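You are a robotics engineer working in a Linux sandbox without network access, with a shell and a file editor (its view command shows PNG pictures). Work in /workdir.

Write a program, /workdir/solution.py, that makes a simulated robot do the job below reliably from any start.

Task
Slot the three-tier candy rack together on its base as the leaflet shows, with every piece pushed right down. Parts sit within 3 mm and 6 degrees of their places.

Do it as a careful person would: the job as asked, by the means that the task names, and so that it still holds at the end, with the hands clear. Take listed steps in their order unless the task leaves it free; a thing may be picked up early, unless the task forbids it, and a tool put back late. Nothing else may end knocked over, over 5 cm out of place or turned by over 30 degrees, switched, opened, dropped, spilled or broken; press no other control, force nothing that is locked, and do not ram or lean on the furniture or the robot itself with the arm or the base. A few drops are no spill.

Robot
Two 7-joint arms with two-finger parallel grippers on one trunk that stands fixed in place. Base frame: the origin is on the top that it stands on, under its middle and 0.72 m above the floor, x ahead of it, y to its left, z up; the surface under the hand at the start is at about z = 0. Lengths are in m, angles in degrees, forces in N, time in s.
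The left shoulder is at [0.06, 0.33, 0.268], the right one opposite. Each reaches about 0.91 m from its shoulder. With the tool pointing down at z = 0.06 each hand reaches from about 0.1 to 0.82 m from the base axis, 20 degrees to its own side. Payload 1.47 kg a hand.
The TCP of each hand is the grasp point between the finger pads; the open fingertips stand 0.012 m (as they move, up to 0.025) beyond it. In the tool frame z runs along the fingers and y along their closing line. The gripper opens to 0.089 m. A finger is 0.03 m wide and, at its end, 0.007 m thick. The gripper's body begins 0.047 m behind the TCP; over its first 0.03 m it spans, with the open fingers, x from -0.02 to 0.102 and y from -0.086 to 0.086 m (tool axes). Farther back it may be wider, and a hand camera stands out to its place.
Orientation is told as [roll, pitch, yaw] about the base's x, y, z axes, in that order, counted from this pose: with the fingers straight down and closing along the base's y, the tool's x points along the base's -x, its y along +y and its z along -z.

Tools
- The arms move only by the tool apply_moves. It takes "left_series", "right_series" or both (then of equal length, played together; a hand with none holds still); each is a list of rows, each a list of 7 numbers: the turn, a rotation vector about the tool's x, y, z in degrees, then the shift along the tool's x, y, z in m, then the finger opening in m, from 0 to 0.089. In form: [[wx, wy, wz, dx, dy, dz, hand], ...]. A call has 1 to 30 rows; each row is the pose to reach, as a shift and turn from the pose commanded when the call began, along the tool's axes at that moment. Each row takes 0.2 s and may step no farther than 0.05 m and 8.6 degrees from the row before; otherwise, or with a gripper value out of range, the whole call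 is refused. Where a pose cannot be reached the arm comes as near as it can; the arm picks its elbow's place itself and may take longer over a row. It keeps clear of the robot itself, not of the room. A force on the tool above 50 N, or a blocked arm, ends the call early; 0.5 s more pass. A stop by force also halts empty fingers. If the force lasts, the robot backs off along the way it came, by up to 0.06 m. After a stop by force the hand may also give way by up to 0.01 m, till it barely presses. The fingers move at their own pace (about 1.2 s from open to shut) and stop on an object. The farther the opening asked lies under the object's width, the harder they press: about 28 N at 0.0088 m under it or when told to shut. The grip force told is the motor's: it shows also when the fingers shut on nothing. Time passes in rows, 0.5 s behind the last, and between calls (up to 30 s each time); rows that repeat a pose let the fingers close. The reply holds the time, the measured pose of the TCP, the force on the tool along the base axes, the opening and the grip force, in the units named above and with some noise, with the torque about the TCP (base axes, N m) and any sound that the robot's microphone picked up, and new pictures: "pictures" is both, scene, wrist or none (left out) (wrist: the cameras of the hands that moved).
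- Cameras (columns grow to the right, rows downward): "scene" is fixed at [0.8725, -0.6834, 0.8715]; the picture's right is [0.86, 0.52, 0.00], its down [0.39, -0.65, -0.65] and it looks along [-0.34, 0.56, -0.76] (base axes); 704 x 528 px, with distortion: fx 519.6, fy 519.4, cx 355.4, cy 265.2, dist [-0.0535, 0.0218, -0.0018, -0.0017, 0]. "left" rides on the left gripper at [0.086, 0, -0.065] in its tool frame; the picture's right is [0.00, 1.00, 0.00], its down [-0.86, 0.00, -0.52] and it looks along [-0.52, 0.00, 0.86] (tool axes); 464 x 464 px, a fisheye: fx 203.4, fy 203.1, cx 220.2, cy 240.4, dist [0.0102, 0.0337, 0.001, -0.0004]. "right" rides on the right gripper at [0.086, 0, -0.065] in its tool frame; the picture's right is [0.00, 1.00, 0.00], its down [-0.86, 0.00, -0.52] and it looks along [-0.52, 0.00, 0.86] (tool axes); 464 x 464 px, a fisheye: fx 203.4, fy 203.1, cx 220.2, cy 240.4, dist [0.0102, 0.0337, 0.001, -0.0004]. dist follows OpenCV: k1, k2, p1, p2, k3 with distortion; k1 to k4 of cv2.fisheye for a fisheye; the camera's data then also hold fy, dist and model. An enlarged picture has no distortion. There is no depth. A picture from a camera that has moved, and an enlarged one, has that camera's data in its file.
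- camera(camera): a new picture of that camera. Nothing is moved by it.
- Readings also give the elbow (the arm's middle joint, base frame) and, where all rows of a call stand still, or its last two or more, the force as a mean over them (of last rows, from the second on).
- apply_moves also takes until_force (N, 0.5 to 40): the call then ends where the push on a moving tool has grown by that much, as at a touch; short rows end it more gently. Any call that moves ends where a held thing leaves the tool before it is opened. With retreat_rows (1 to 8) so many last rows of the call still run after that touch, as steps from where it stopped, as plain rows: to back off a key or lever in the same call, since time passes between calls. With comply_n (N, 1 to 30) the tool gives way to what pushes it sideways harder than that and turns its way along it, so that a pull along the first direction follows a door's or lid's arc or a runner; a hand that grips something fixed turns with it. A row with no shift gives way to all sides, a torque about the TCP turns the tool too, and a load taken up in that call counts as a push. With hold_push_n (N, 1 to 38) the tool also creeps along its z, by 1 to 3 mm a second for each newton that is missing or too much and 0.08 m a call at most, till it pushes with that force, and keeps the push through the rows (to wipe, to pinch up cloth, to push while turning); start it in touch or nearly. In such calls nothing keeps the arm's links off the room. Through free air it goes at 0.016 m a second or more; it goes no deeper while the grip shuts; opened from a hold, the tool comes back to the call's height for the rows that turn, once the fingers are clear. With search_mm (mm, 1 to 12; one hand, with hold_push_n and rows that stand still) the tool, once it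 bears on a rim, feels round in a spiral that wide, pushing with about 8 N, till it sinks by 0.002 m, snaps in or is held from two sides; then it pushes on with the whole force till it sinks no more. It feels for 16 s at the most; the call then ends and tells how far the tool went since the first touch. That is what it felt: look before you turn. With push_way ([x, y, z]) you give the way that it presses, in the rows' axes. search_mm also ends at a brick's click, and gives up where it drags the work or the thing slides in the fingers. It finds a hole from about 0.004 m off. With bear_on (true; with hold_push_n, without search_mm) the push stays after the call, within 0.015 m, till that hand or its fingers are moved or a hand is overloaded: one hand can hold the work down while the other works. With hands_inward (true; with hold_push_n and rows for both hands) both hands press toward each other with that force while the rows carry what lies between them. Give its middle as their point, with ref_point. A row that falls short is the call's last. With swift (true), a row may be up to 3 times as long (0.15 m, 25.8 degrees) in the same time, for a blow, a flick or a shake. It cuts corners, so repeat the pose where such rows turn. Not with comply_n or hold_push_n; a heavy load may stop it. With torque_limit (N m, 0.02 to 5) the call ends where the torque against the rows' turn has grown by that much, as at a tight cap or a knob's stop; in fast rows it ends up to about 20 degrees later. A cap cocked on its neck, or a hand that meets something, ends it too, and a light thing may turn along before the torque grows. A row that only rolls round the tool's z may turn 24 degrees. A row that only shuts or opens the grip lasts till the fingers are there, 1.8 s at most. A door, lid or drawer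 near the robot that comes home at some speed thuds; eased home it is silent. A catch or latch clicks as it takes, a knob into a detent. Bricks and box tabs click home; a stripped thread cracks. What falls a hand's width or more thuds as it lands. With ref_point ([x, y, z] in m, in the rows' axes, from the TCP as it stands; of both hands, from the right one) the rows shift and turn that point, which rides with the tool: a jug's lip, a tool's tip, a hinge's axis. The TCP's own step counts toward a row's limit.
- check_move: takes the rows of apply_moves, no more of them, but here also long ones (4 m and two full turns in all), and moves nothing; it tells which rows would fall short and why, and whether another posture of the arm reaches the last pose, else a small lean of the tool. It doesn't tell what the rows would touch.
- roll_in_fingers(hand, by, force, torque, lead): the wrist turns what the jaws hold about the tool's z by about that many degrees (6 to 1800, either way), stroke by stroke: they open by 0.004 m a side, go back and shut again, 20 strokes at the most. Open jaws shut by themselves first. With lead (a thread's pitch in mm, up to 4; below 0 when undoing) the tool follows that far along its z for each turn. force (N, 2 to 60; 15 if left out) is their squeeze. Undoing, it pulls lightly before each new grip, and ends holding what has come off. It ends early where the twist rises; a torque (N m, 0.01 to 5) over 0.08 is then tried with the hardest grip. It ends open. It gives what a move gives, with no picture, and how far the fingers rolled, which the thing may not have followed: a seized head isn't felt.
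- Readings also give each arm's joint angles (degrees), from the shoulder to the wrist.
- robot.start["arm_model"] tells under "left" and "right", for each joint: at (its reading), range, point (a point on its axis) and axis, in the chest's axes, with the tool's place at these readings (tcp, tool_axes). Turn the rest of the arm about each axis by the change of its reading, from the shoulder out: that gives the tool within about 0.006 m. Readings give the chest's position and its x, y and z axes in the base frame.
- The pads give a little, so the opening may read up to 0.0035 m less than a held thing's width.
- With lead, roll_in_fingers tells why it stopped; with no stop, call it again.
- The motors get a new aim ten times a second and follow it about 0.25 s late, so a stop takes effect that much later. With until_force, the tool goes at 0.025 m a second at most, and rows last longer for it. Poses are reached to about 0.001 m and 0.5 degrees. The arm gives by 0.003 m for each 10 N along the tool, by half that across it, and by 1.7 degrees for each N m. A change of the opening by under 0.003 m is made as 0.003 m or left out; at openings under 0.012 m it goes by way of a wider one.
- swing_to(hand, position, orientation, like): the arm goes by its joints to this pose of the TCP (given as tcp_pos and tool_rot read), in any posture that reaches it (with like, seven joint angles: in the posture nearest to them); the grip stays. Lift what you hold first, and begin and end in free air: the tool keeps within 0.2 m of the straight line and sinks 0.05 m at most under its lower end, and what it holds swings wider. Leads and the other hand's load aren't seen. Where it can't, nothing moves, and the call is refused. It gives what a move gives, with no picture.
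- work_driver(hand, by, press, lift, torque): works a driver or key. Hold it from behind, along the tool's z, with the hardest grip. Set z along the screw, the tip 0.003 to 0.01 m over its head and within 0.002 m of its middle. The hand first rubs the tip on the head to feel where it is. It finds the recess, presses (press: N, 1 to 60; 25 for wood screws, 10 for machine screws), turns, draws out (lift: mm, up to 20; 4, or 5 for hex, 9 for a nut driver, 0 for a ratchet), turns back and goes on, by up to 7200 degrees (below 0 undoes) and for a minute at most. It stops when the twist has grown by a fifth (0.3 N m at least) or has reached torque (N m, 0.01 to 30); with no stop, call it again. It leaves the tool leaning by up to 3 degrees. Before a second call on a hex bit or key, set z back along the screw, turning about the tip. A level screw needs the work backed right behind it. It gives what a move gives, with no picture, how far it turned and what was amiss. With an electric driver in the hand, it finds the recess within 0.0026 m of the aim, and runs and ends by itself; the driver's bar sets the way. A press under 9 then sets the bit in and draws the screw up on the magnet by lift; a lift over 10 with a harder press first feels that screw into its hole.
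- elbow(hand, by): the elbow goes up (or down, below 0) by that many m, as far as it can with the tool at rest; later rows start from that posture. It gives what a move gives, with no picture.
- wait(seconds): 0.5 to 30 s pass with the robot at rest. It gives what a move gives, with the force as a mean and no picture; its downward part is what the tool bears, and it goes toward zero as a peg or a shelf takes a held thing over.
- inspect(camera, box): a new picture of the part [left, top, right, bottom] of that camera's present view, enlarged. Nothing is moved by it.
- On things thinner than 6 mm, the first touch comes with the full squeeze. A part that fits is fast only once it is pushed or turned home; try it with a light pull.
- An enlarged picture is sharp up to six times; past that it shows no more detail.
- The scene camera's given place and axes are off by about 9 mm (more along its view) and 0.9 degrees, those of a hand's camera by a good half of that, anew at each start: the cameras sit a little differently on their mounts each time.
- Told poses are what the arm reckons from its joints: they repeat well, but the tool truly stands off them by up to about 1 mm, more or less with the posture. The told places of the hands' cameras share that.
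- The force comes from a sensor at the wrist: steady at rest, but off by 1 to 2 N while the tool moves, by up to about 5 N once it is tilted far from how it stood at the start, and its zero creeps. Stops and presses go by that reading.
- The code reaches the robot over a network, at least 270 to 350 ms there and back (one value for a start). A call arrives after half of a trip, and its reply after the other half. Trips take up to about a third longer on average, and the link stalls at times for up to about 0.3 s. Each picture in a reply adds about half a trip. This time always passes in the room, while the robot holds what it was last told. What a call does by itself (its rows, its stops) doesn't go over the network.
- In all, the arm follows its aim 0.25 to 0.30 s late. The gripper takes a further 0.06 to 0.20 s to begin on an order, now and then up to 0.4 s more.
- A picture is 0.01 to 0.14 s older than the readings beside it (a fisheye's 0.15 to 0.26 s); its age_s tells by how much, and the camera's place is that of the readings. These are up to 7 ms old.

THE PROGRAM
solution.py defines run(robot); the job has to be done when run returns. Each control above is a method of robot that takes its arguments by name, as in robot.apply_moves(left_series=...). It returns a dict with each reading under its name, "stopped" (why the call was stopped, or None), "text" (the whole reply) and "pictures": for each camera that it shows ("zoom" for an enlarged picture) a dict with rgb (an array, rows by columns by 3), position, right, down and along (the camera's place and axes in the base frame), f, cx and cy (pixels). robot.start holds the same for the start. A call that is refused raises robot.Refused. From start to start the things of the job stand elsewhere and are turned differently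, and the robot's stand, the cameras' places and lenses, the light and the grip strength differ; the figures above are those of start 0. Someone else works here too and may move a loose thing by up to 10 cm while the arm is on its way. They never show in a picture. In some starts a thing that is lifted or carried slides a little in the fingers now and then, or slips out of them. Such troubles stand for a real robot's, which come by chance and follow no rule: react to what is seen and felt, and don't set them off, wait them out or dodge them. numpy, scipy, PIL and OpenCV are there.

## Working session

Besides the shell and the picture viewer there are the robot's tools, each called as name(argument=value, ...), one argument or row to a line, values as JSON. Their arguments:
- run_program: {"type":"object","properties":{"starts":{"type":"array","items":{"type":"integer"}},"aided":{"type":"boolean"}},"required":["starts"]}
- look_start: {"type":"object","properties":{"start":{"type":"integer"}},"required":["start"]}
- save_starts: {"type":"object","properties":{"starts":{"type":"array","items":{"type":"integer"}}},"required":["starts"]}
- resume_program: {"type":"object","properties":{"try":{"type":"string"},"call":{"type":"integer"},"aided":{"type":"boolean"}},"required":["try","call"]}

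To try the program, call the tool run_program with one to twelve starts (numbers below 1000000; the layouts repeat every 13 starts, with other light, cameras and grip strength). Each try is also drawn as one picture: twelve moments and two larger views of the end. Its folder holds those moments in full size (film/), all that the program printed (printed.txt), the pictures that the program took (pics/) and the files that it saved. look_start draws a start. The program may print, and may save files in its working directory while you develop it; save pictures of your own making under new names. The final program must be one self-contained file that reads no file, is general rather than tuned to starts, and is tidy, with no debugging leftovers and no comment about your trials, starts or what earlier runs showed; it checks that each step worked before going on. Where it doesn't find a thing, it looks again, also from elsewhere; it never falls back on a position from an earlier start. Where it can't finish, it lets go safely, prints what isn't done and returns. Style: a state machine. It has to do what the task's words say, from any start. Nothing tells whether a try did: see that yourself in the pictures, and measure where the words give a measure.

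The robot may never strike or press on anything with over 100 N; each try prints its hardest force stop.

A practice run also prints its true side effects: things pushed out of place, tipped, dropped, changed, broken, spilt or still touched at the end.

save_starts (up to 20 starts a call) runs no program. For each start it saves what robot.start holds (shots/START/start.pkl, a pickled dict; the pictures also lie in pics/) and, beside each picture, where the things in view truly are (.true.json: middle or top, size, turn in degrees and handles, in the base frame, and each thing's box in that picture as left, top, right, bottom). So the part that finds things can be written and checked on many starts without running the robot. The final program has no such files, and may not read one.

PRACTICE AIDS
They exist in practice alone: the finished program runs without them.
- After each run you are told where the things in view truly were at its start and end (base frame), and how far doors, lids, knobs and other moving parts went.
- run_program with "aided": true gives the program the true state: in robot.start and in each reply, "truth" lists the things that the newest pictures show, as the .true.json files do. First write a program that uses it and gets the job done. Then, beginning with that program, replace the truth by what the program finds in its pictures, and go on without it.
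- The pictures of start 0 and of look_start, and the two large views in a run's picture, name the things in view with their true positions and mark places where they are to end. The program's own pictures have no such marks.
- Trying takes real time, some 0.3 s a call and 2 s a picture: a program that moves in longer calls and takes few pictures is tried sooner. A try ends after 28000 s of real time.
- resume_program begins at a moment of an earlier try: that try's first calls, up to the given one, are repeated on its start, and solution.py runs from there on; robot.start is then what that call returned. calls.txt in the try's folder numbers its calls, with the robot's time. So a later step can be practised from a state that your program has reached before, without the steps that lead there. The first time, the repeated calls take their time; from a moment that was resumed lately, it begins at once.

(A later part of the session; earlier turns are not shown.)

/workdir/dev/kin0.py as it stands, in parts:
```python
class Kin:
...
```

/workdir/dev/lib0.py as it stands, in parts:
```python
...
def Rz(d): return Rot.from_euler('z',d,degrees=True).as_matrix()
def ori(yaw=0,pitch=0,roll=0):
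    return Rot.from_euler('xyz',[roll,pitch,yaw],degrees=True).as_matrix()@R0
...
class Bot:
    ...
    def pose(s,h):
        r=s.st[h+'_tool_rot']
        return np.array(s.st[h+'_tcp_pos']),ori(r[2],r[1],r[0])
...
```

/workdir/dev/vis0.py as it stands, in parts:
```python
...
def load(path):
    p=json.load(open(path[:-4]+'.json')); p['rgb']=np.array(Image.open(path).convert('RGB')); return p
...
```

run_program(
  starts=[1,2,3,4,5,6],
  aided=true,
)

```text
start 1: the program ran to its end; ended at 63 s after 25 calls; force stops 0; side effects: candy shelf2 is still touched; candy lip1 is still touched; picture: runs/010_start1/film.png
truly, at the start (base frame, m): stepped rack side middle [0.214, -0.15, 0.083], turned 45.0 degrees; stepped rack side middle [0.177, -0.113, 0.083], turned 45.0 degrees; slotted rack shelf middle [0.779, 0.134, 0.029], turned 45.0 degrees; slotted rack shelf middle [0.658, 0.254, 0.029], turned 45.0 degrees; slotted rack shelf middle [0.718, 0.194, 0.029], turned 45.0 degrees; rack lip middle [0.361, -0.297, 0.052], turned 45.0 degrees; rack lip middle [0.324, -0.26, 0.052], turned 45.0 degrees; rack lip middle [0.287, -0.223, 0.052], turned 45.0 degrees; rack header middle [0.25, -0.187, 0.07], turned 45.0 degrees; lane divider middle [0.536, 0.246, 0.033], turned 135.0 degrees; lane divider middle [0.569, 0.279, 0.033], turned 135.0 degrees; lane divider middle [0.601, 0.311, 0.033], turned 135.0 degrees; lane divider middle [0.634, 0.344, 0.033], turned 135.0 degrees; lane divider middle [0.666, 0.376, 0.033], turned 135.0 degrees; candy rack base middle [0.481, 0.007, 0.022], turned 45.0 degrees; rack jig board middle [0.481, 0.007, 0.023], turned 45.0 degrees
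truly, at the end (base frame, m): stepped rack side middle [0.213, -0.15, 0.083], turned 45.0 degrees; stepped rack side middle [0.366, -0.079, 0.089], turned 101.0 degrees; slotted rack shelf middle [0.779, 0.134, 0.029], turned 45.0 degrees; slotted rack shelf middle [0.659, 0.252, 0.191], turned 45.0 degrees; slotted rack shelf middle [0.718, 0.194, 0.029], turned 45.0 degrees; rack lip middle [0.361, -0.297, 0.214], turned 45.0 degrees; rack lip middle [0.324, -0.26, 0.052], turned 45.0 degrees; rack lip middle [0.287, -0.223, 0.052], turned 45.0 degrees; rack header middle [0.25, -0.187, 0.07], turned 45.0 degrees; lane divider middle [0.536, 0.246, 0.033], turned 135.0 degrees; lane divider middle [0.569, 0.279, 0.033], turned 135.0 degrees; lane divider middle [0.601, 0.311, 0.033], turned 135.0 degrees; lane divider middle [0.634, 0.344, 0.033], turned 135.0 degrees; lane divider middle [0.666, 0.376, 0.033], turned 135.0 degrees; candy rack leaflet middle [0.534, 0.482, 0.133], turned 48.0 degrees; candy rack base middle [0.481, 0.007, 0.022], turned 45.0 degrees
carry side 15.3 err [-170.8  -86.5   -0.9] F [0.5, 0.1, -0.7] 
 SLIP carry side 15.3 side [-0.3 -0.1 28.9  0.  -0.1] -> [18.7 -0.6 40.2 21.  -0.1] gap 0.0092 28.1
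hover side 16.6 err [-170.8  -87.5   70.8] F [0.0, 0.2, -0.9] 
 side z 0.1922 [0.3, 0.0, -0.8]
 SLIP open 20.6 side [18.7 -0.6 40.2 21.  -0.1] -> [ 66.3   4.2 101.8   8.    0.4] gap 0.0249 0.1
up 22.5 err [-171.2  -88.1  -57.2] F [0.1, 0.2, 0.4] 
 MOVED swing 30.3 stepped rack side to jig [ -21. -142.   89.] 146.0 20 by 14
end 62.6 {'right': [-0.3, 0.4, 45.9, 0.0, -0.1], 'left': [0.1, -0.5, 9.2, 0.0, 0.1]}

start 2: the program ran to its end; ended at 65 s after 25 calls; force stops 0; side effects: candy shelf2 is still touched; candy lip1 is still touched; picture: runs/010_start2/film.png
truly, at the start (base frame, m): stepped rack side middle [0.214, -0.15, 0.083], turned 45.0 degrees; stepped rack side middle [0.177, -0.113, 0.083], turned 45.0 degrees; slotted rack shelf middle [0.779, 0.134, 0.029], turned 45.0 degrees; slotted rack shelf middle [0.658, 0.254, 0.029], turned 45.0 degrees; slotted rack shelf middle [0.718, 0.194, 0.029], turned 45.0 degrees; rack lip middle [0.361, -0.297, 0.052], turned 45.0 degrees; rack lip middle [0.324, -0.26, 0.052], turned 45.0 degrees; rack lip middle [0.287, -0.223, 0.052], turned 45.0 degrees; rack header middle [0.25, -0.187, 0.07], turned 45.0 degrees; lane divider middle [0.536, 0.246, 0.033], turned 135.0 degrees; lane divider middle [0.569, 0.279, 0.033], turned 135.0 degrees; lane divider middle [0.601, 0.311, 0.033], turned 135.0 degrees; lane divider middle [0.634, 0.344, 0.033], turned 135.0 degrees; lane divider middle [0.666, 0.376, 0.033], turned 135.0 degrees; candy rack leaflet middle [0.495, 0.484, 0.133], turned 46.0 degrees; candy rack base middle [0.481, 0.007, 0.022], turned 45.0 degrees
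truly, at the end (base frame, m): stepped rack side middle [0.213, -0.15, 0.083], turned 45.0 degrees; stepped rack side middle [0.385, -0.075, 0.093], turned 93.0 degrees; slotted rack shelf middle [0.779, 0.134, 0.029], turned 45.0 degrees; slotted rack shelf middle [0.659, 0.254, 0.19], turned 45.0 degrees; slotted rack shelf middle [0.718, 0.194, 0.029], turned 45.0 degrees; rack lip middle [0.361, -0.297, 0.213], turned 45.0 degrees; rack lip middle [0.324, -0.26, 0.052], turned 45.0 degrees; rack lip middle [0.287, -0.223, 0.052], turned 45.0 degrees; rack header middle [0.25, -0.187, 0.07], turned 45.0 degrees; lane divider middle [0.536, 0.246, 0.033], turned 135.0 degrees; lane divider middle [0.569, 0.279, 0.033], turned 135.0 degrees; lane divider middle [0.601, 0.311, 0.033], turned 135.0 degrees; lane divider middle [0.634, 0.344, 0.033], turned 135.0 degrees; lane divider middle [0.666, 0.376, 0.033], turned 135.0 degrees; candy rack leaflet middle [0.495, 0.484, 0.133], turned 46.0 degrees; candy rack base middle [0.481, 0.007, 0.022], turned 45.0 degrees
carry side 17.6 err [-170.8  -86.9    0.2] F [0.3, 0.7, -1.6] 
 SLIP carry side 17.6 side [-0.8  0.3 28.9  0.   0. ] -> [24.4 -0.  53.2 17.   0. ] gap 0.0088 24.3
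hover side 18.9 err [-170.9  -88.4   71.3] F [0.3, 0.2, -1.2] 
 side z 0.1923 [0.2, 0.4, -1.6]
 SLIP open 23.0 side [24.4 -0.  53.2 17.   0. ] -> [ 64.9  -1.  100.4   7.   -0.4] gap 0.0256 0.1
up 25.0 err [-170.9  -88.5  -57.5] F [0.4, 0.3, 0.1] 
end 64.6 {'right': [-0.4, 0.0, 46.0, 0.0, 0.0], 'left': [-0.3, -0.4, 9.4, 0.0, 0.2]}

start 3: the program ran to its end; ended at 64 s after 25 calls; force stops 0; side effects: candy shelf2 is still touched; candy lip1 is still touched; picture: runs/010_start3/film.png
truly, at the start (base frame, m): stepped rack side middle [0.457, -0.355, 0.083], turned 90.0 degrees; stepped rack side middle [0.405, -0.355, 0.083], turned 90.0 degrees; slotted rack shelf middle [0.656, 0.245, 0.029], turned 90.0 degrees; slotted rack shelf middle [0.486, 0.245, 0.029], turned 90.0 degrees; slotted rack shelf middle [0.571, 0.245, 0.029], turned 90.0 degrees; rack lip middle [0.665, -0.355, 0.052], turned 90.0 degrees; rack lip middle [0.613, -0.355, 0.052], turned 90.0 degrees; rack lip middle [0.561, -0.355, 0.052], turned 90.0 degrees; rack header middle [0.509, -0.355, 0.07], turned 90.0 degrees; lane divider middle [0.405, 0.153, 0.033], turned 180.0 degrees; lane divider middle [0.405, 0.199, 0.033], turned 180.0 degrees; lane divider middle [0.405, 0.245, 0.033], turned 180.0 degrees; lane divider middle [0.405, 0.291, 0.033], turned 180.0 degrees; lane divider middle [0.405, 0.337, 0.033], turned 180.0 degrees; candy rack leaflet middle [0.227, 0.277, 0.133], turned 88.0 degrees; candy rack base middle [0.535, -0.055, 0.022], turned 90.0 degrees
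truly, at the end (base frame, m): stepped rack side middle [0.456, -0.355, 0.083], turned 90.0 degrees; stepped rack side middle [0.612, 0.003, 0.034], turned 169.0 degrees; slotted rack shelf middle [0.656, 0.245, 0.029], turned 90.0 degrees; slotted rack shelf middle [0.486, 0.245, 0.19], turned 90.0 degrees; slotted rack shelf middle [0.571, 0.245, 0.029], turned 90.0 degrees; rack lip middle [0.666, -0.355, 0.213], turned 90.0 degrees; rack lip middle [0.613, -0.355, 0.052], turned 90.0 degrees; rack lip middle [0.561, -0.355, 0.052], turned 90.0 degrees; rack header middle [0.509, -0.355, 0.07], turned 90.0 degrees; lane divider middle [0.405, 0.153, 0.033], turned 180.0 degrees; lane divider middle [0.405, 0.199, 0.033], turned 180.0 degrees; lane divider middle [0.405, 0.245, 0.033], turned 180.0 degrees; lane divider middle [0.405, 0.291, 0.033], turned 180.0 degrees; lane divider middle [0.405, 0.337, 0.033], turned 180.0 degrees; candy rack leaflet middle [0.227, 0.277, 0.133], turned 88.0 degrees; candy rack base middle [0.535, -0.055, 0.022], turned 90.0 degrees
carry side 19.4 err [ -47.6 -143.6   -0.6] F [-0.4, -0.3, -1.0] stopped in row 10 (right hand): the held thing left the tool; the comm
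 SLIP carry side 19.4 side [ 0.  -0.3 29.3  0.  -0.1] -> [29.8 -0.5 46.5 24.  -0.8] gap 0.0092 27.5
hover side 22.5 err [ 76.  -48.2  14.1] F [3.9, -2.4, 14.7] 
 SLIP hover side 22.5 side [29.8 -0.5 46.5 24.  -0.8] -> [19.9 13.8 45.4 27.   3.3] gap 0.0156 28.4
 SLIP insert side 25.4 side [19.9 13.8 45.4 27.   3.3] -> [16.6 18.6 43.9 36.   0.3] gap 0.0185 27.9
 side z 0.1307 [6.1, 1.7, 20.8]
open 28.1 err [1.9 0.1 3.5] F [0.3, 0.2, -0.2] 
 SLIP open 28.1 side [16.6 18.6 43.9 36.   0.3] -> [16.8 13.4 48.6 33.   0.2] gap 0.0252 0.3
up 30.2 err [ 28.   33.6 -20.5] F [0.0, -0.3, -0.6] 
 MOVED up 30.2 stepped rack side to jig [77. 58. 34.] 169.0 90 by 58
end 63.4 {'right': [-0.2, -0.2, 46.1, 0.0, 0.2], 'left': [-0.5, -0.4, 9.4, 0.0, 0.0]}

start 4: the program ran to its end; ended at 62 s after 25 calls; force stops 0; side effects: candy shelf2 is still touched; candy lip1 is still touched; picture: runs/010_start4/film.png
truly, at the start (base frame, m): stepped rack side middle [0.457, -0.355, 0.083], turned 90.0 degrees; stepped rack side middle [0.405, -0.355, 0.083], turned 90.0 degrees; slotted rack shelf middle [0.656, 0.245, 0.029], turned 90.0 degrees; slotted rack shelf middle [0.486, 0.245, 0.029], turned 90.0 degrees; slotted rack shelf middle [0.571, 0.245, 0.029], turned 90.0 degrees; rack lip middle [0.665, -0.355, 0.052], turned 90.0 degrees; rack lip middle [0.613, -0.355, 0.052], turned 90.0 degrees; rack lip middle [0.561, -0.355, 0.052], turned 90.0 degrees; rack header middle [0.509, -0.355, 0.07], turned 90.0 degrees; lane divider middle [0.405, 0.153, 0.033], turned 180.0 degrees; lane divider middle [0.405, 0.199, 0.033], turned 180.0 degrees; lane divider middle [0.405, 0.245, 0.033], turned 180.0 degrees; lane divider middle [0.405, 0.291, 0.033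], turned 180.0 degrees; lane divider middle [0.405, 0.337, 0.033], turned 180.0 degrees; candy rack base middle [0.535, -0.055, 0.022], turned 90.0 degrees; rack jig board middle [0.535, -0.055, 0.023], turned 90.0 degrees
truly, at the end (base frame, m): stepped rack side middle [0.456, -0.355, 0.083], turned 90.0 degrees; stepped rack side middle [0.584, -0.03, 0.034], turned -179.0 degrees; slotted rack shelf middle [0.656, 0.245, 0.029], turned 90.0 degrees; slotted rack shelf middle [0.486, 0.245, 0.19], turned 90.0 degrees; slotted rack shelf middle [0.571, 0.245, 0.029], turned 90.0 degrees; rack lip middle [0.664, -0.355, 0.213], turned 90.0 degrees; rack lip middle [0.613, -0.355, 0.052], turned 90.0 degrees; rack lip middle [0.561, -0.355, 0.052], turned 90.0 degrees; rack header middle [0.509, -0.355, 0.07], turned 90.0 degrees; lane divider middle [0.405, 0.153, 0.033], turned 180.0 degrees; lane divider middle [0.405, 0.199, 0.033], turned 180.0 degrees; lane divider middle [0.405, 0.245, 0.033], turned 180.0 degrees; lane divider middle [0.405, 0.291, 0.033], turned 180.0 degrees; lane divider middle [0.405, 0.337, 0.033], turned 180.0 degrees; candy rack leaflet middle [0.23, 0.291, 0.133], turned 90.0 degrees; candy rack base middle [0.535, -0.055, 0.022], turned 90.0 degrees
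 SLIP carry side 20.3 side [-0.  -0.3 29.4  0.   0. ] -> [23.9  0.3 49.5 19.   0.1] gap 0.0092 27.4
hover side 22.6 err [10.5 -0.  20.1] F [7.4, -2.3, 22.3] 
 SLIP hover side 22.6 side [23.9  0.3 49.5 19.   0.1] -> [22.9  0.3 42.  11.   0.4] gap 0.0092 27.8
insert side 25.0 err [15.5  0.8 36.6] F [-0.1, 0.3, 0.0] stopped in row 8 (right hand): the force on the tool changed by as muc
 SLIP insert side 25.0 side [22.9  0.3 42.  11.   0.4] -> [20.8  0.1 42.5  7.   0.3] gap 0.0092 27.8
 side z 0.1466 [-0.1, 0.3, 0.0]
 SLIP open 26.5 side [20.8  0.1 42.5  7.   0.3] -> [31.4  4.9 50.   4.   0.4] gap 0.0245 0.0
up 28.1 err [-5.3 -0.8  0.2] F [0.2, 0.3, -0.5] 
 MOVED up 28.1 stepped rack side to jig [49. 25. 34.] -179.0 90 by 96
end 61.4 {'right': [-0.3, 0.1, 46.4, 0.0, -0.1], 'left': [0.4, -0.2, 9.2, 0.0, 0.0]}

start 5: the program ran to its end; ended at 65 s after 25 calls; force stops 0; side effects: candy shelf2 is still touched; candy lip1 is still touched; picture: runs/010_start5/film.png
truly, at the start (base frame, m): stepped rack side middle [0.214, -0.15, 0.083], turned 45.0 degrees; stepped rack side middle [0.177, -0.113, 0.083], turned 45.0 degrees; slotted rack shelf middle [0.779, 0.134, 0.029], turned 45.0 degrees; slotted rack shelf middle [0.658, 0.254, 0.029], turned 45.0 degrees; slotted rack shelf middle [0.718, 0.194, 0.029], turned 45.0 degrees; rack lip middle [0.361, -0.297, 0.052], turned 45.0 degrees; rack lip middle [0.324, -0.26, 0.052], turned 45.0 degrees; rack lip middle [0.287, -0.223, 0.052], turned 45.0 degrees; rack header middle [0.25, -0.187, 0.07], turned 45.0 degrees; lane divider middle [0.536, 0.246, 0.033], turned 135.0 degrees; lane divider middle [0.569, 0.279, 0.033], turned 135.0 degrees; lane divider middle [0.601, 0.311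, 0.033], turned 135.0 degrees; lane divider middle [0.634, 0.344, 0.033], turned 135.0 degrees; lane divider middle [0.666, 0.376, 0.033], turned 135.0 degrees; candy rack base middle [0.481, 0.007, 0.022], turned 45.0 degrees; rack jig board middle [0.481, 0.007, 0.023], turned 45.0 degrees
truly, at the end (base frame, m): stepped rack side middle [0.213, -0.15, 0.083], turned 45.0 degrees; stepped rack side middle [0.375, -0.051, 0.094], turned 91.0 degrees; slotted rack shelf middle [0.779, 0.134, 0.029], turned 45.0 degrees; slotted rack shelf middle [0.659, 0.253, 0.19], turned 45.0 degrees; slotted rack shelf middle [0.718, 0.194, 0.029], turned 45.0 degrees; rack lip middle [0.361, -0.297, 0.213], turned 45.0 degrees; rack lip middle [0.324, -0.26, 0.052], turned 45.0 degrees; rack lip middle [0.287, -0.224, 0.052], turned 45.0 degrees; rack header middle [0.25, -0.187, 0.07], turned 45.0 degrees; lane divider middle [0.536, 0.246, 0.033], turned 135.0 degrees; lane divider middle [0.569, 0.279, 0.033], turned 135.0 degrees; lane divider middle [0.601, 0.311, 0.033], turned 135.0 degrees; lane divider middle [0.634, 0.344, 0.033], turned 135.0 degrees; lane divider middle [0.666, 0.376, 0.033], turned 135.0 degrees; candy rack leaflet middle [0.523, 0.469, 0.133], turned 47.0 degrees; candy rack base middle [0.481, 0.007, 0.022], turned 45.0 degrees
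carry side 17.1 err [-170.4  -87.7    0.3] F [-0.3, 0.2, -1.3] 
 SLIP carry side 17.1 side [-0.8  0.6 28.9  0.   0.1] -> [ 7.4 -0.1 49.3 10.   0. ] gap 0.0091 27.9
hover side 19.3 err [-171.3  -87.7   70.6] F [0.1, -0.2, -1.3] 
 side z 0.1925 [-0.2, 0.1, -1.2]
 SLIP open 23.3 side [ 7.4 -0.1 49.3 10.   0. ] -> [40.1  7.3 99.9  9.  -2.5] gap 0.0252 0.0
up 25.2 err [-171.3  -87.4  -57. ] F [-0.1, 0.1, 0.1] 
end 65.0 {'right': [-0.5, -0.1, 45.9, 0.0, -0.1], 'left': [0.1, -0.5, 9.0, 0.0, -0.1]}

start 6: the program ran to its end; ended at 63 s after 25 calls; force stops 0; side effects: candy shelf2 is still touched; candy lip1 is still touched; picture: runs/010_start6/film.png
truly, at the start (base frame, m): stepped rack side middle [0.214, -0.15, 0.083], turned 45.0 degrees; stepped rack side middle [0.177, -0.113, 0.083], turned 45.0 degrees; slotted rack shelf middle [0.779, 0.134, 0.029], turned 45.0 degrees; slotted rack shelf middle [0.658, 0.254, 0.029], turned 45.0 degrees; slotted rack shelf middle [0.718, 0.194, 0.029], turned 45.0 degrees; rack lip middle [0.361, -0.297, 0.052], turned 45.0 degrees; rack lip middle [0.324, -0.26, 0.052], turned 45.0 degrees; rack lip middle [0.287, -0.223, 0.052], turned 45.0 degrees; rack header middle [0.25, -0.187, 0.07], turned 45.0 degrees; lane divider middle [0.536, 0.246, 0.033], turned 135.0 degrees; lane divider middle [0.569, 0.279, 0.033], turned 135.0 degrees; lane divider middle [0.601, 0.311, 0.033], turned 135.0 degrees; lane divider middle [0.634, 0.344, 0.033], turned 135.0 degrees; lane divider middle [0.666, 0.376, 0.033], turned 135.0 degrees; candy rack base middle [0.481, 0.007, 0.022], turned 45.0 degrees; rack jig board middle [0.481, 0.007, 0.023], turned 45.0 degrees
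truly, at the end (base frame, m): stepped rack side middle [0.213, -0.15, 0.083], turned 45.0 degrees; stepped rack side middle [0.371, -0.059, 0.092], turned 94.0 degrees; slotted rack shelf middle [0.779, 0.134, 0.029], turned 45.0 degrees; slotted rack shelf middle [0.658, 0.254, 0.19], turned 45.0 degrees; slotted rack shelf middle [0.718, 0.194, 0.029], turned 45.0 degrees; rack lip middle [0.361, -0.297, 0.213], turned 45.0 degrees; rack lip middle [0.324, -0.26, 0.052], turned 45.0 degrees; rack lip middle [0.287, -0.223, 0.052], turned 45.0 degrees; rack header middle [0.25, -0.187, 0.07], turned 45.0 degrees; lane divider middle [0.536, 0.246, 0.033], turned 135.0 degrees; lane divider middle [0.569, 0.279, 0.033], turned 135.0 degrees; lane divider middle [0.601, 0.311, 0.033], turned 135.0 degrees; lane divider middle [0.634, 0.344, 0.033], turned 135.0 degrees; lane divider middle [0.666, 0.376, 0.033], turned 135.0 degrees; candy rack leaflet middle [0.493, 0.499, 0.133], turned 34.0 degrees; candy rack base middle [0.481, 0.007, 0.022], turned 45.0 degrees
carry side 15.4 err [-1.704e+02 -8.650e+01 -1.000e-01] F [-0.1, 0.1, -1.2] 
 SLIP carry side 15.4 side [ 0.4 -0.1 28.8  0.   0. ] -> [10.8 -0.5 52.9 12.  -0.1] gap 0.0092 28.0
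hover side 16.8 err [-170.7  -87.8   70.3] F [0.0, 0.1, -1.1] 
 SLIP hover side 16.8 side [10.8 -0.5 52.9 12.  -0.1] -> [11.5 -0.2 58.3 12.   0.4] gap 0.0087 27.7
 side z 0.1922 [-0.1, 0.0, -1.1]
 SLIP open 20.7 side [11.5 -0.2 58.3 12.   0.4] -> [ 48.7   5.2 101.5   9.   -1.6] gap 0.0255 0.1
up 22.6 err [-170.7  -87.7  -57. ] F [-0.1, 0.1, -0.2] 
 MOVED swing 30.2 stepped rack side to jig [ -32. -124.   92.] 139.0 15 by 7
end 62.5 {'right': [-0.4, 0.2, 45.8, 0.0, 0.2], 'left': [0.5, 0.6, 9.1, 0.0, -0.2]}
```

```bash
cd /workdir; python -c "
import pickle
L=pickle.load(open('runs/010_start1/log.pkl','rb'))
for t,r in L[:9]:
    print('---',t); print('\n'.join(l for l in r['text'].split('\n') if not l.startswith(('chest',)))[:1500] if t in('carry side','hover side') else (r.get('right_joint angles'),r.get('left_joint angles')))
L=pickle.load(open('runs/010_start3/log.pkl','rb'))
for t,r in L[:9]:
    if t=='carry side': print(r['text'][:700])
"; python - <<'E'
import pickle,numpy as np
s=pickle.load(open('/workdir/shots/1/start.pkl','rb'))
for h in ('right','left'):
    m=s['arm_model'][h]; print(h,m['range']); print(np.round(m['point'],3)); print(m['tcp'])
E
```

```text
--- 
([54.8, -22.7, -18.1, 125.0, -7.1, 76.7, -140.4], [10.2, 44.7, -1.2, 34.9, 1.0, 100.2, -35.4])
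--- 
([62.7, -47.8, -0.6, 150.1, -0.6, 77.6, -162.5], [10.4, 45.4, -1.2, 33.8, 0.9, 100.9, -35.4])
--- over side
([63.0, -44.5, -1.5, 163.3, -1.2, 61.1, -162.5], [10.4, 45.5, -1.2, 33.6, 0.9, 100.9, -35.4])
--- down
([63.2, -37.3, -1.9, 169.8, -1.6, 47.5, -162.3], [10.4, 45.5, -1.2, 33.6, 0.9, 100.9, -35.4])
--- grip
([63.2, -37.3, -2.0, 169.8, -1.5, 47.4, -162.4], [10.4, 45.5, -1.2, 33.6, 0.9, 100.9, -35.4])
--- lift side
([62.8, -47.2, -1.0, 156.3, -0.8, 70.9, -162.8], [10.4, 45.5, -1.2, 33.6, 0.9, 100.9, -35.4])
--- carry side
clock: 15.3
left_tcp_pos: [0.6936, 0.2191, 0.3299]
left_tool_rot: [0.0, 0.0, 135.0]
left_force: [0.0, 0.1, 0.2]
left_moment: [-0.01, 0.0, 0.0]
left_finger_gap: 0.0889
left_gripper_force: 0.0
left_joint angles: [10.4, 45.4, -1.2, 33.7, 0.9, 100.9, -35.4]
left_elbow: [0.302, 0.287, 0.436]
right_tcp_pos: [0.3811, -0.0092, 0.2191]
right_tool_rot: [0.0, 0.2, 94.1]
right_force: [0.5, 0.1, -0.7]
right_moment: [0.0, 0.07, 0.0]
right_finger_gap: 0.0092
right_gripper_force: 28.1
right_joint angles: [167.1, -100.4, -52.2, 113.3, -84.7, 128.9, -175.4]
right_elbow: [0.3561, -0.3548, 0.2469]
right hand out of reach, approached as far as the arm can: row 9 (row 9: joint 7 at its end (1 is at the shoulder); short by 0.023 m and 5.0 degrees)
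right joints allow a turn about the tool's z of: [360.0, 0.0]
--- hover side
clock: 16.6
left_tcp_pos: [0.6936, 0.2187, 0.3297]
left_tool_rot: [0.0, 0.0, 134.9]
left_force: [0.2, 0.1, 0.2]
left_moment: [-0.02, 0.03, 0.0]
left_finger_gap: 0.0889
left_gripper_force: 0.1
left_joint angles: [10.4, 45.5, -1.2, 33.7, 0.9, 100.9, -35.4]
left_elbow: [0.302, 0.287, 0.436]
right_tcp_pos: [0.3811, -0.0102, 0.2008]
right_tool_rot: [0.0, 0.1, 94.0]
right_force: [0.0, 0.2, -0.9]
right_moment: [-0.03, 0.0, -0.01]
right_finger_gap: 0.0092
right_gripper_force: 28.1
right_joint angles: [168.0, -105.5, -51.5, 115.4, -88.7, 131.1, -175.6]
right_elbow: [0.3529, -0.351, 0.2209]
right hand out of reach, approached as far as the arm can: row 2 (row 2: joint 7 at its end (1 is at the shoulder); short by 0.017 m and 0.0 degrees)
right joints allow a turn about the tool's z of: [350.0, 0.0]
--- insert side
([167.2, -106.3, -52.4, 116.0, -89.0, 130.6, -175.3], [10.4, 45.5, -1.2, 33.6, 0.9, 100.9, -35.4])
clock: 19.4
left_tcp_pos: [0.5349, 0.2447, 0.3301]
left_tool_rot: [-0.1, 0.1, -180.0]
left_force: [0.2, 0.0, 0.0]
left_moment: [0.0, 0.03, 0.0]
left_finger_gap: 0.0888
left_gripper_force: 0.2
left_joint angles: [22.2, 0.6, -12.0, 99.5, 0.0, 79.8, 10.2]
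left_elbow: [0.1141, 0.3199, 0.561]
right_tcp_pos: [0.4874, -0.0986, 0.2194]
right_tool_rot: [-0.1, 0.1, 147.8]
right_force: [-0.4, -0.3, -1.0]
right_moment: [0.05, -0.03, 0.0]
right_finger_gap: 0.0092
right_gripper_force: 27.5
right_joint angles: [12.7, 3.6, 16.1, 114.3, -1.2, 62.1, 61.5]
right_elbow: [0.124, -0.301, 0.557]
right joints allow a turn about the tool's z of: [110.0, -230.0]
chest position: [0.0001, 0.0001, 0.2681]
chest axes: [[
right [[-175.0, 175.0], [-116.0, 118.0], [-175.0, 175.0], [-3.0, 181.0], [-175.0, 175.0], [-95.0, 178.0], [-175.0, 175.0]]
[[ 0.06  -0.33   0.   ]
 [ 0.06  -0.33   0.   ]
 [-0.005 -0.422  0.27 ]
 [ 0.035 -0.394  0.29 ]
 [ 0.311 -0.177  0.286]
 [ 0.311 -0.177  0.286]
 [ 0.37  -0.129  0.189]]
[0.3697, -0.1287, 0.0393]
left [[-175.0, 175.0], [-116.0, 118.0], [-175.0, 175.0], [-3.0, 181.0], [-175.0, 175.0], [-95.0, 178.0], [-175.0, 175.0]]
[[ 0.06   0.33   0.   ]
 [ 0.06   0.33   0.   ]
 [-0.002  0.492  0.236]
 [ 0.04   0.474  0.26 ]
 [ 0.335  0.286  0.296]
 [ 0.335  0.286  0.296]
 [ 0.395  0.24   0.199]]
[0.3954, 0.24, 0.0489]
```

View /workdir/runs/010_start1/film.png

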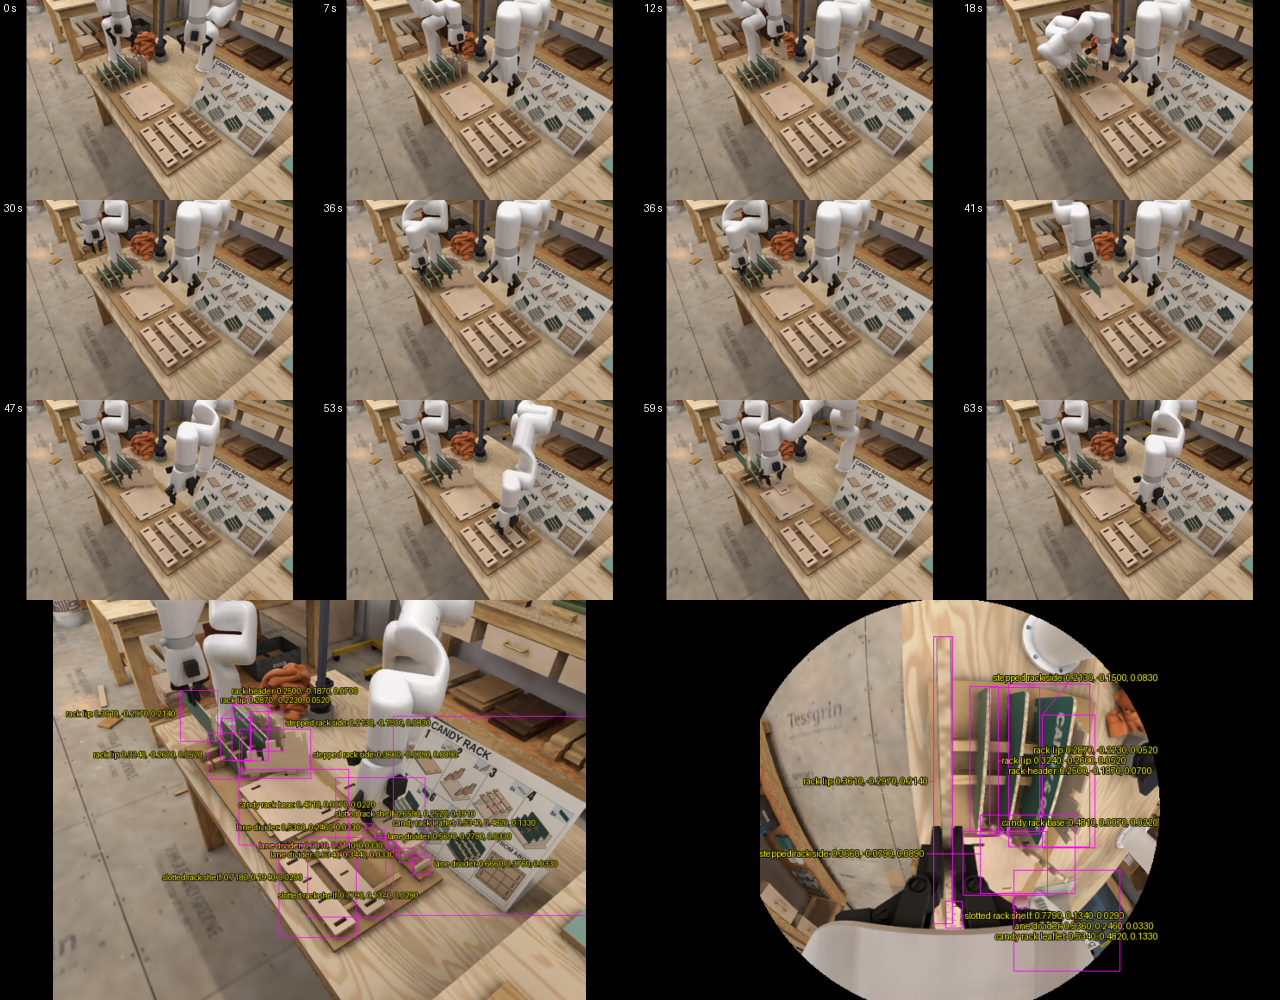

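```bash
cd /workdir/dev
cat > t8.py <<'E'
exec(open('lib0.py').read()); exec(open('kin0.py').read())
np.set_printoptions(precision=0,suppress=True,linewidth=170)
s=pickle.load(open('../shots/1/start.pkl','rb')); K={h:Kin(s,h) for h in('left','right')}
def ik(h,p,yaw,pitch=0,q3=0,roll=0):
    k=K[h]; az=np.degrees(np.arctan2(p[1]-k.pt[0][1],p[0]-k.pt[0][0])); sg=1 if h=='right' else -1
    q,e=k.ik(np.array(p),ori(yaw,pitch,roll),[sg*az,10,0,110,0,60,(-180+sg*(az-yaw)+180)%360-180],q3); q[6]=(q[6]+180)%360-180
    return q,round(e,4)
for name,c,psi in (('A',(0.535,-0.055,0),0),('B',(0.4812,0.0066,0),-45)):
    J=lambda u,v,z: np.array(c)+Rz(psi)@[u,v,z]
    print(name)
    for tag,u,v,z,yaw in [('side1',-.13,-.3,.112,90),('side2',-.078,-.3,.112,90),('side place+',0,.1,.113,180),('side place-',0,-.1,.113,180),('hdr',-.026,-.3,.12,90),('lip',.13,-.3,.1,90),('hdr place',-.093,0,.21,90),('lip place',.093,0,.11,90),
       ('shelf near',-.049,.3,.038,90),('shelf mid',.036,.3,.038,90),('shelf far',.121,.3,.038,90),('shelf place',.062,0,.09,90),('div1',-.13,.208,.054,180),('div5',-.13,.392,.054,180),('div place',.062,0,.12,180)]:
        print('%12s'%tag,*['%s %s %s'%(h[0],*ik(h,J(u,v,z),psi+yaw)) for h in('right','left')])
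J=lambda u,v,z: np.array(c)+Rz(psi)@[u,v,z]
for u in (-.13,-.078):
  for q3 in (-40,-20,0,20,40): print(u,q3,*ik('right',J(u,-.3,.112),45,0,q3),*ik('right',J(u,-.3,.27),45,0,q3))
E
python t8.py
```

```text
A
       side1 r [ -4. -13.   0. 152.   0.  41.  86.] 0.0 l [ 63.  75.   0.  18.   0.  87. -27.] 0.0554
       side2 r [ -4.  -3.   0. 142.  -0.  42.  86.] 0.0 l [ 60.  75.   0.  18.   0.  86. -30.] 0.0795
 side place+ r [38. 33.  0. 91. -0. 56. 38.] 0.0 l [ 31.  23.   0. 106.   0.  51.  31.] 0.0
 side place- r [ 20.  15.   0. 118.  -0.  47.  20.] 0.0 l [46. 49.  0. 63.  0. 68. 46.] 0.0
         hdr r [ -3.   5.   0. 130.  -0.  45.  87.] 0.0 l [ 57.  75.   0.  18.   0.  86. -33.] 0.1072
         lip r [-2. 34.  0. 92. -0. 54. 88.] 0.0 l [ 49.  77.   0.  18.   0.  84. -41.] 0.1979
   hdr place r [ 36.   1.   0. 119.  -0.  60. 126.] 0.0 l [ 45.  15.   0. 102.   0.  64. -45.] 0.0
   lip place r [ 26.  38.   0.  83.  -0.  59. 116.] 0.0 l [ 34.  52.   0.  59.   0.  69. -56.] 0.0
  shelf near r [ 53.  68.   0.  42.  -0.  70. 143.] 0.0 l [ 11.  13.   0. 136.   0.  30. -79.] 0.0
   shelf mid r [ 48.  79.   0.  22.  -0.  78. 138.] 0.0521 l [  9.  25.   0. 117.   0.  37. -81.] 0.0
   shelf far r [ 44.  80.   0.  21.  -0.  79. 134.] 0.111 l [  8.  39.   0.  95.   0.  47. -82.] 0.0
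 shelf place r [ 27.  34.   0.  93.  -0.  53. 117.] 0.0 l [ 36.  46.   0.  73.   0.  61. -54.] 0.0
        div1 r [54. 36.  0. 97. -0. 47. 54.] 0.0 l [ 27.   4.   0. 146.   0.  30.  27.] 0.0
        div5 r [63. 78.  0. 22. -0. 80. 63.] 0.0365 l [ -1.  -3.   0. 154.   0.  29.  -1.] 0.0
   div place r [27. 32.  0. 92. -0. 57. 27.] 0.0 l [36. 44.  0. 71.  0. 65. 36.] 0.0
B
       side1 r [  62.  -37.    0.  170.    0.   47. -163.] 0.0 l [ 75.   7.   0. 129.   0.  44. -60.] 0.0
       side2 r [  49.  -40.    0.  171.    0.   49. -176.] 0.0 l [ 72.  15.   0. 118.   0.  47. -63.] 0.0
 side place+ r [40. 39.  0. 80. -0. 60. 85.] 0.0 l [ 27.  23.   0. 106.   0.  51. -18.] 0.0
 side place- r [ 37.   4.   0. 133.  -0.  43.  82.] 0.0 l [ 48.  19.   0. 113.   0.  48.   3.] 0.0
         hdr r [ 37. -41.   0. 170.   0.  51. 172.] 0.0 l [ 70.  22.   0. 106.   0.  51. -65.] 0.0
         lip r [  6. -20.   0. 160.   0.  40. 141.] 0.0 l [ 64.  56.   0.  54.   0.  70. -71.] 0.0
   hdr place r [  49.   14.    0.  103.   -0.   63. -176.] 0.0 l [ 36.  -5.   0. 125.   0.  59. -99.] 0.0
   lip place r [ 29.  24.   0. 105.  -0.  51. 164.] 0.0 l [ 39.  36.   0.  86.   0.  58. -96.] 0.0
  shelf near r [ 44.  80.   0.  20.  -0.  79. 179.] 0.1186 l [   7.   39.    0.   94.    0.   47. -128.] 0.0
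   shelf mid r [ 38.  80.   0.  20.  -0.  79. 173.] 0.1239 l [  12.   53.    0.   69.    0.   58. -123.] 0.0
   shelf far r [ 33.  80.   0.  20.  -0.  79. 168.] 0.1374 l [  15.   78.    0.   23.    0.   78. -120.] 0.0295
 shelf place r [ 32.  25.   0. 108.  -0.  47. 167.] 0.0 l [ 38.  32.   0.  96.   0.  52. -97.] 0.0
        div1 r [50. 77.  0. 22. -0. 80. 95.] 0.0326 l [ 10.  18.   0. 125.   0.  37. -35.] 0.0
        div5 r [49. 80.  0. 18. -0. 81. 94.] 0.2114 l [ -4.  38.   0.  93.   0.  49. -49.] 0.0
   div place r [ 32.  22.   0. 107.  -0.  51.  77.] 0.0 l [38. 30.  0. 95.  0. 56. -7.] 0.0
-0.13 -40 [  97.  -45.  -40.  168.  -34.   55. -138.] 0.0 [ 132.  -73.  -40.  144.  -39.  101. -115.] 0.0
-0.13 -20 [  79.  -39.  -20.  169.  -16.   49. -151.] 0.0 [  90.  -51.  -20.  148.  -16.   82. -146.] 0.0
-0.13 0 [  62.  -37.    0.  170.    0.   47. -163.] 0.0 [  62.  -48.    0.  148.    0.   79. -163.] 0.0
-0.13 20 [  44.  -39.   20.  169.   16.   49. -176.] 0.0 [ 33. -51.  20. 148.  16.  82. 179.] 0.0
-0.13 40 [ 26. -45.  40. 168.  34.  55. 171.] 0.0 [ -9. -73.  40. 144.  39. 101. 149.] 0.0
-0.078 -40 [  84.  -48.  -40.  169.  -35.   57. -149.] 0.0 [ 130.  -83.  -40.  144.  -43.  110. -119.] 0.0011
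-0.078 -20 [  66.  -42.  -20.  171.  -17.   51. -163.] 0.0 [  78.  -54.  -20.  149.  -16.   84. -157.] 0.0
-0.078 0 [  49.  -40.    0.  171.    0.   49. -176.] 0.0 [  49.  -50.    0.  149.    0.   80. -176.] 0.0
-0.078 20 [ 33. -42.  20. 171.  17.  51. 172.] 0.0 [ 20. -54.  20. 149.  16.  84. 166.] 0.0
-0.078 40 [ 15. -48.  40. 169.  35.  57. 158.] 0.0 [-29. -81.  40. 144.  42. 108. 130.] 0.001
```

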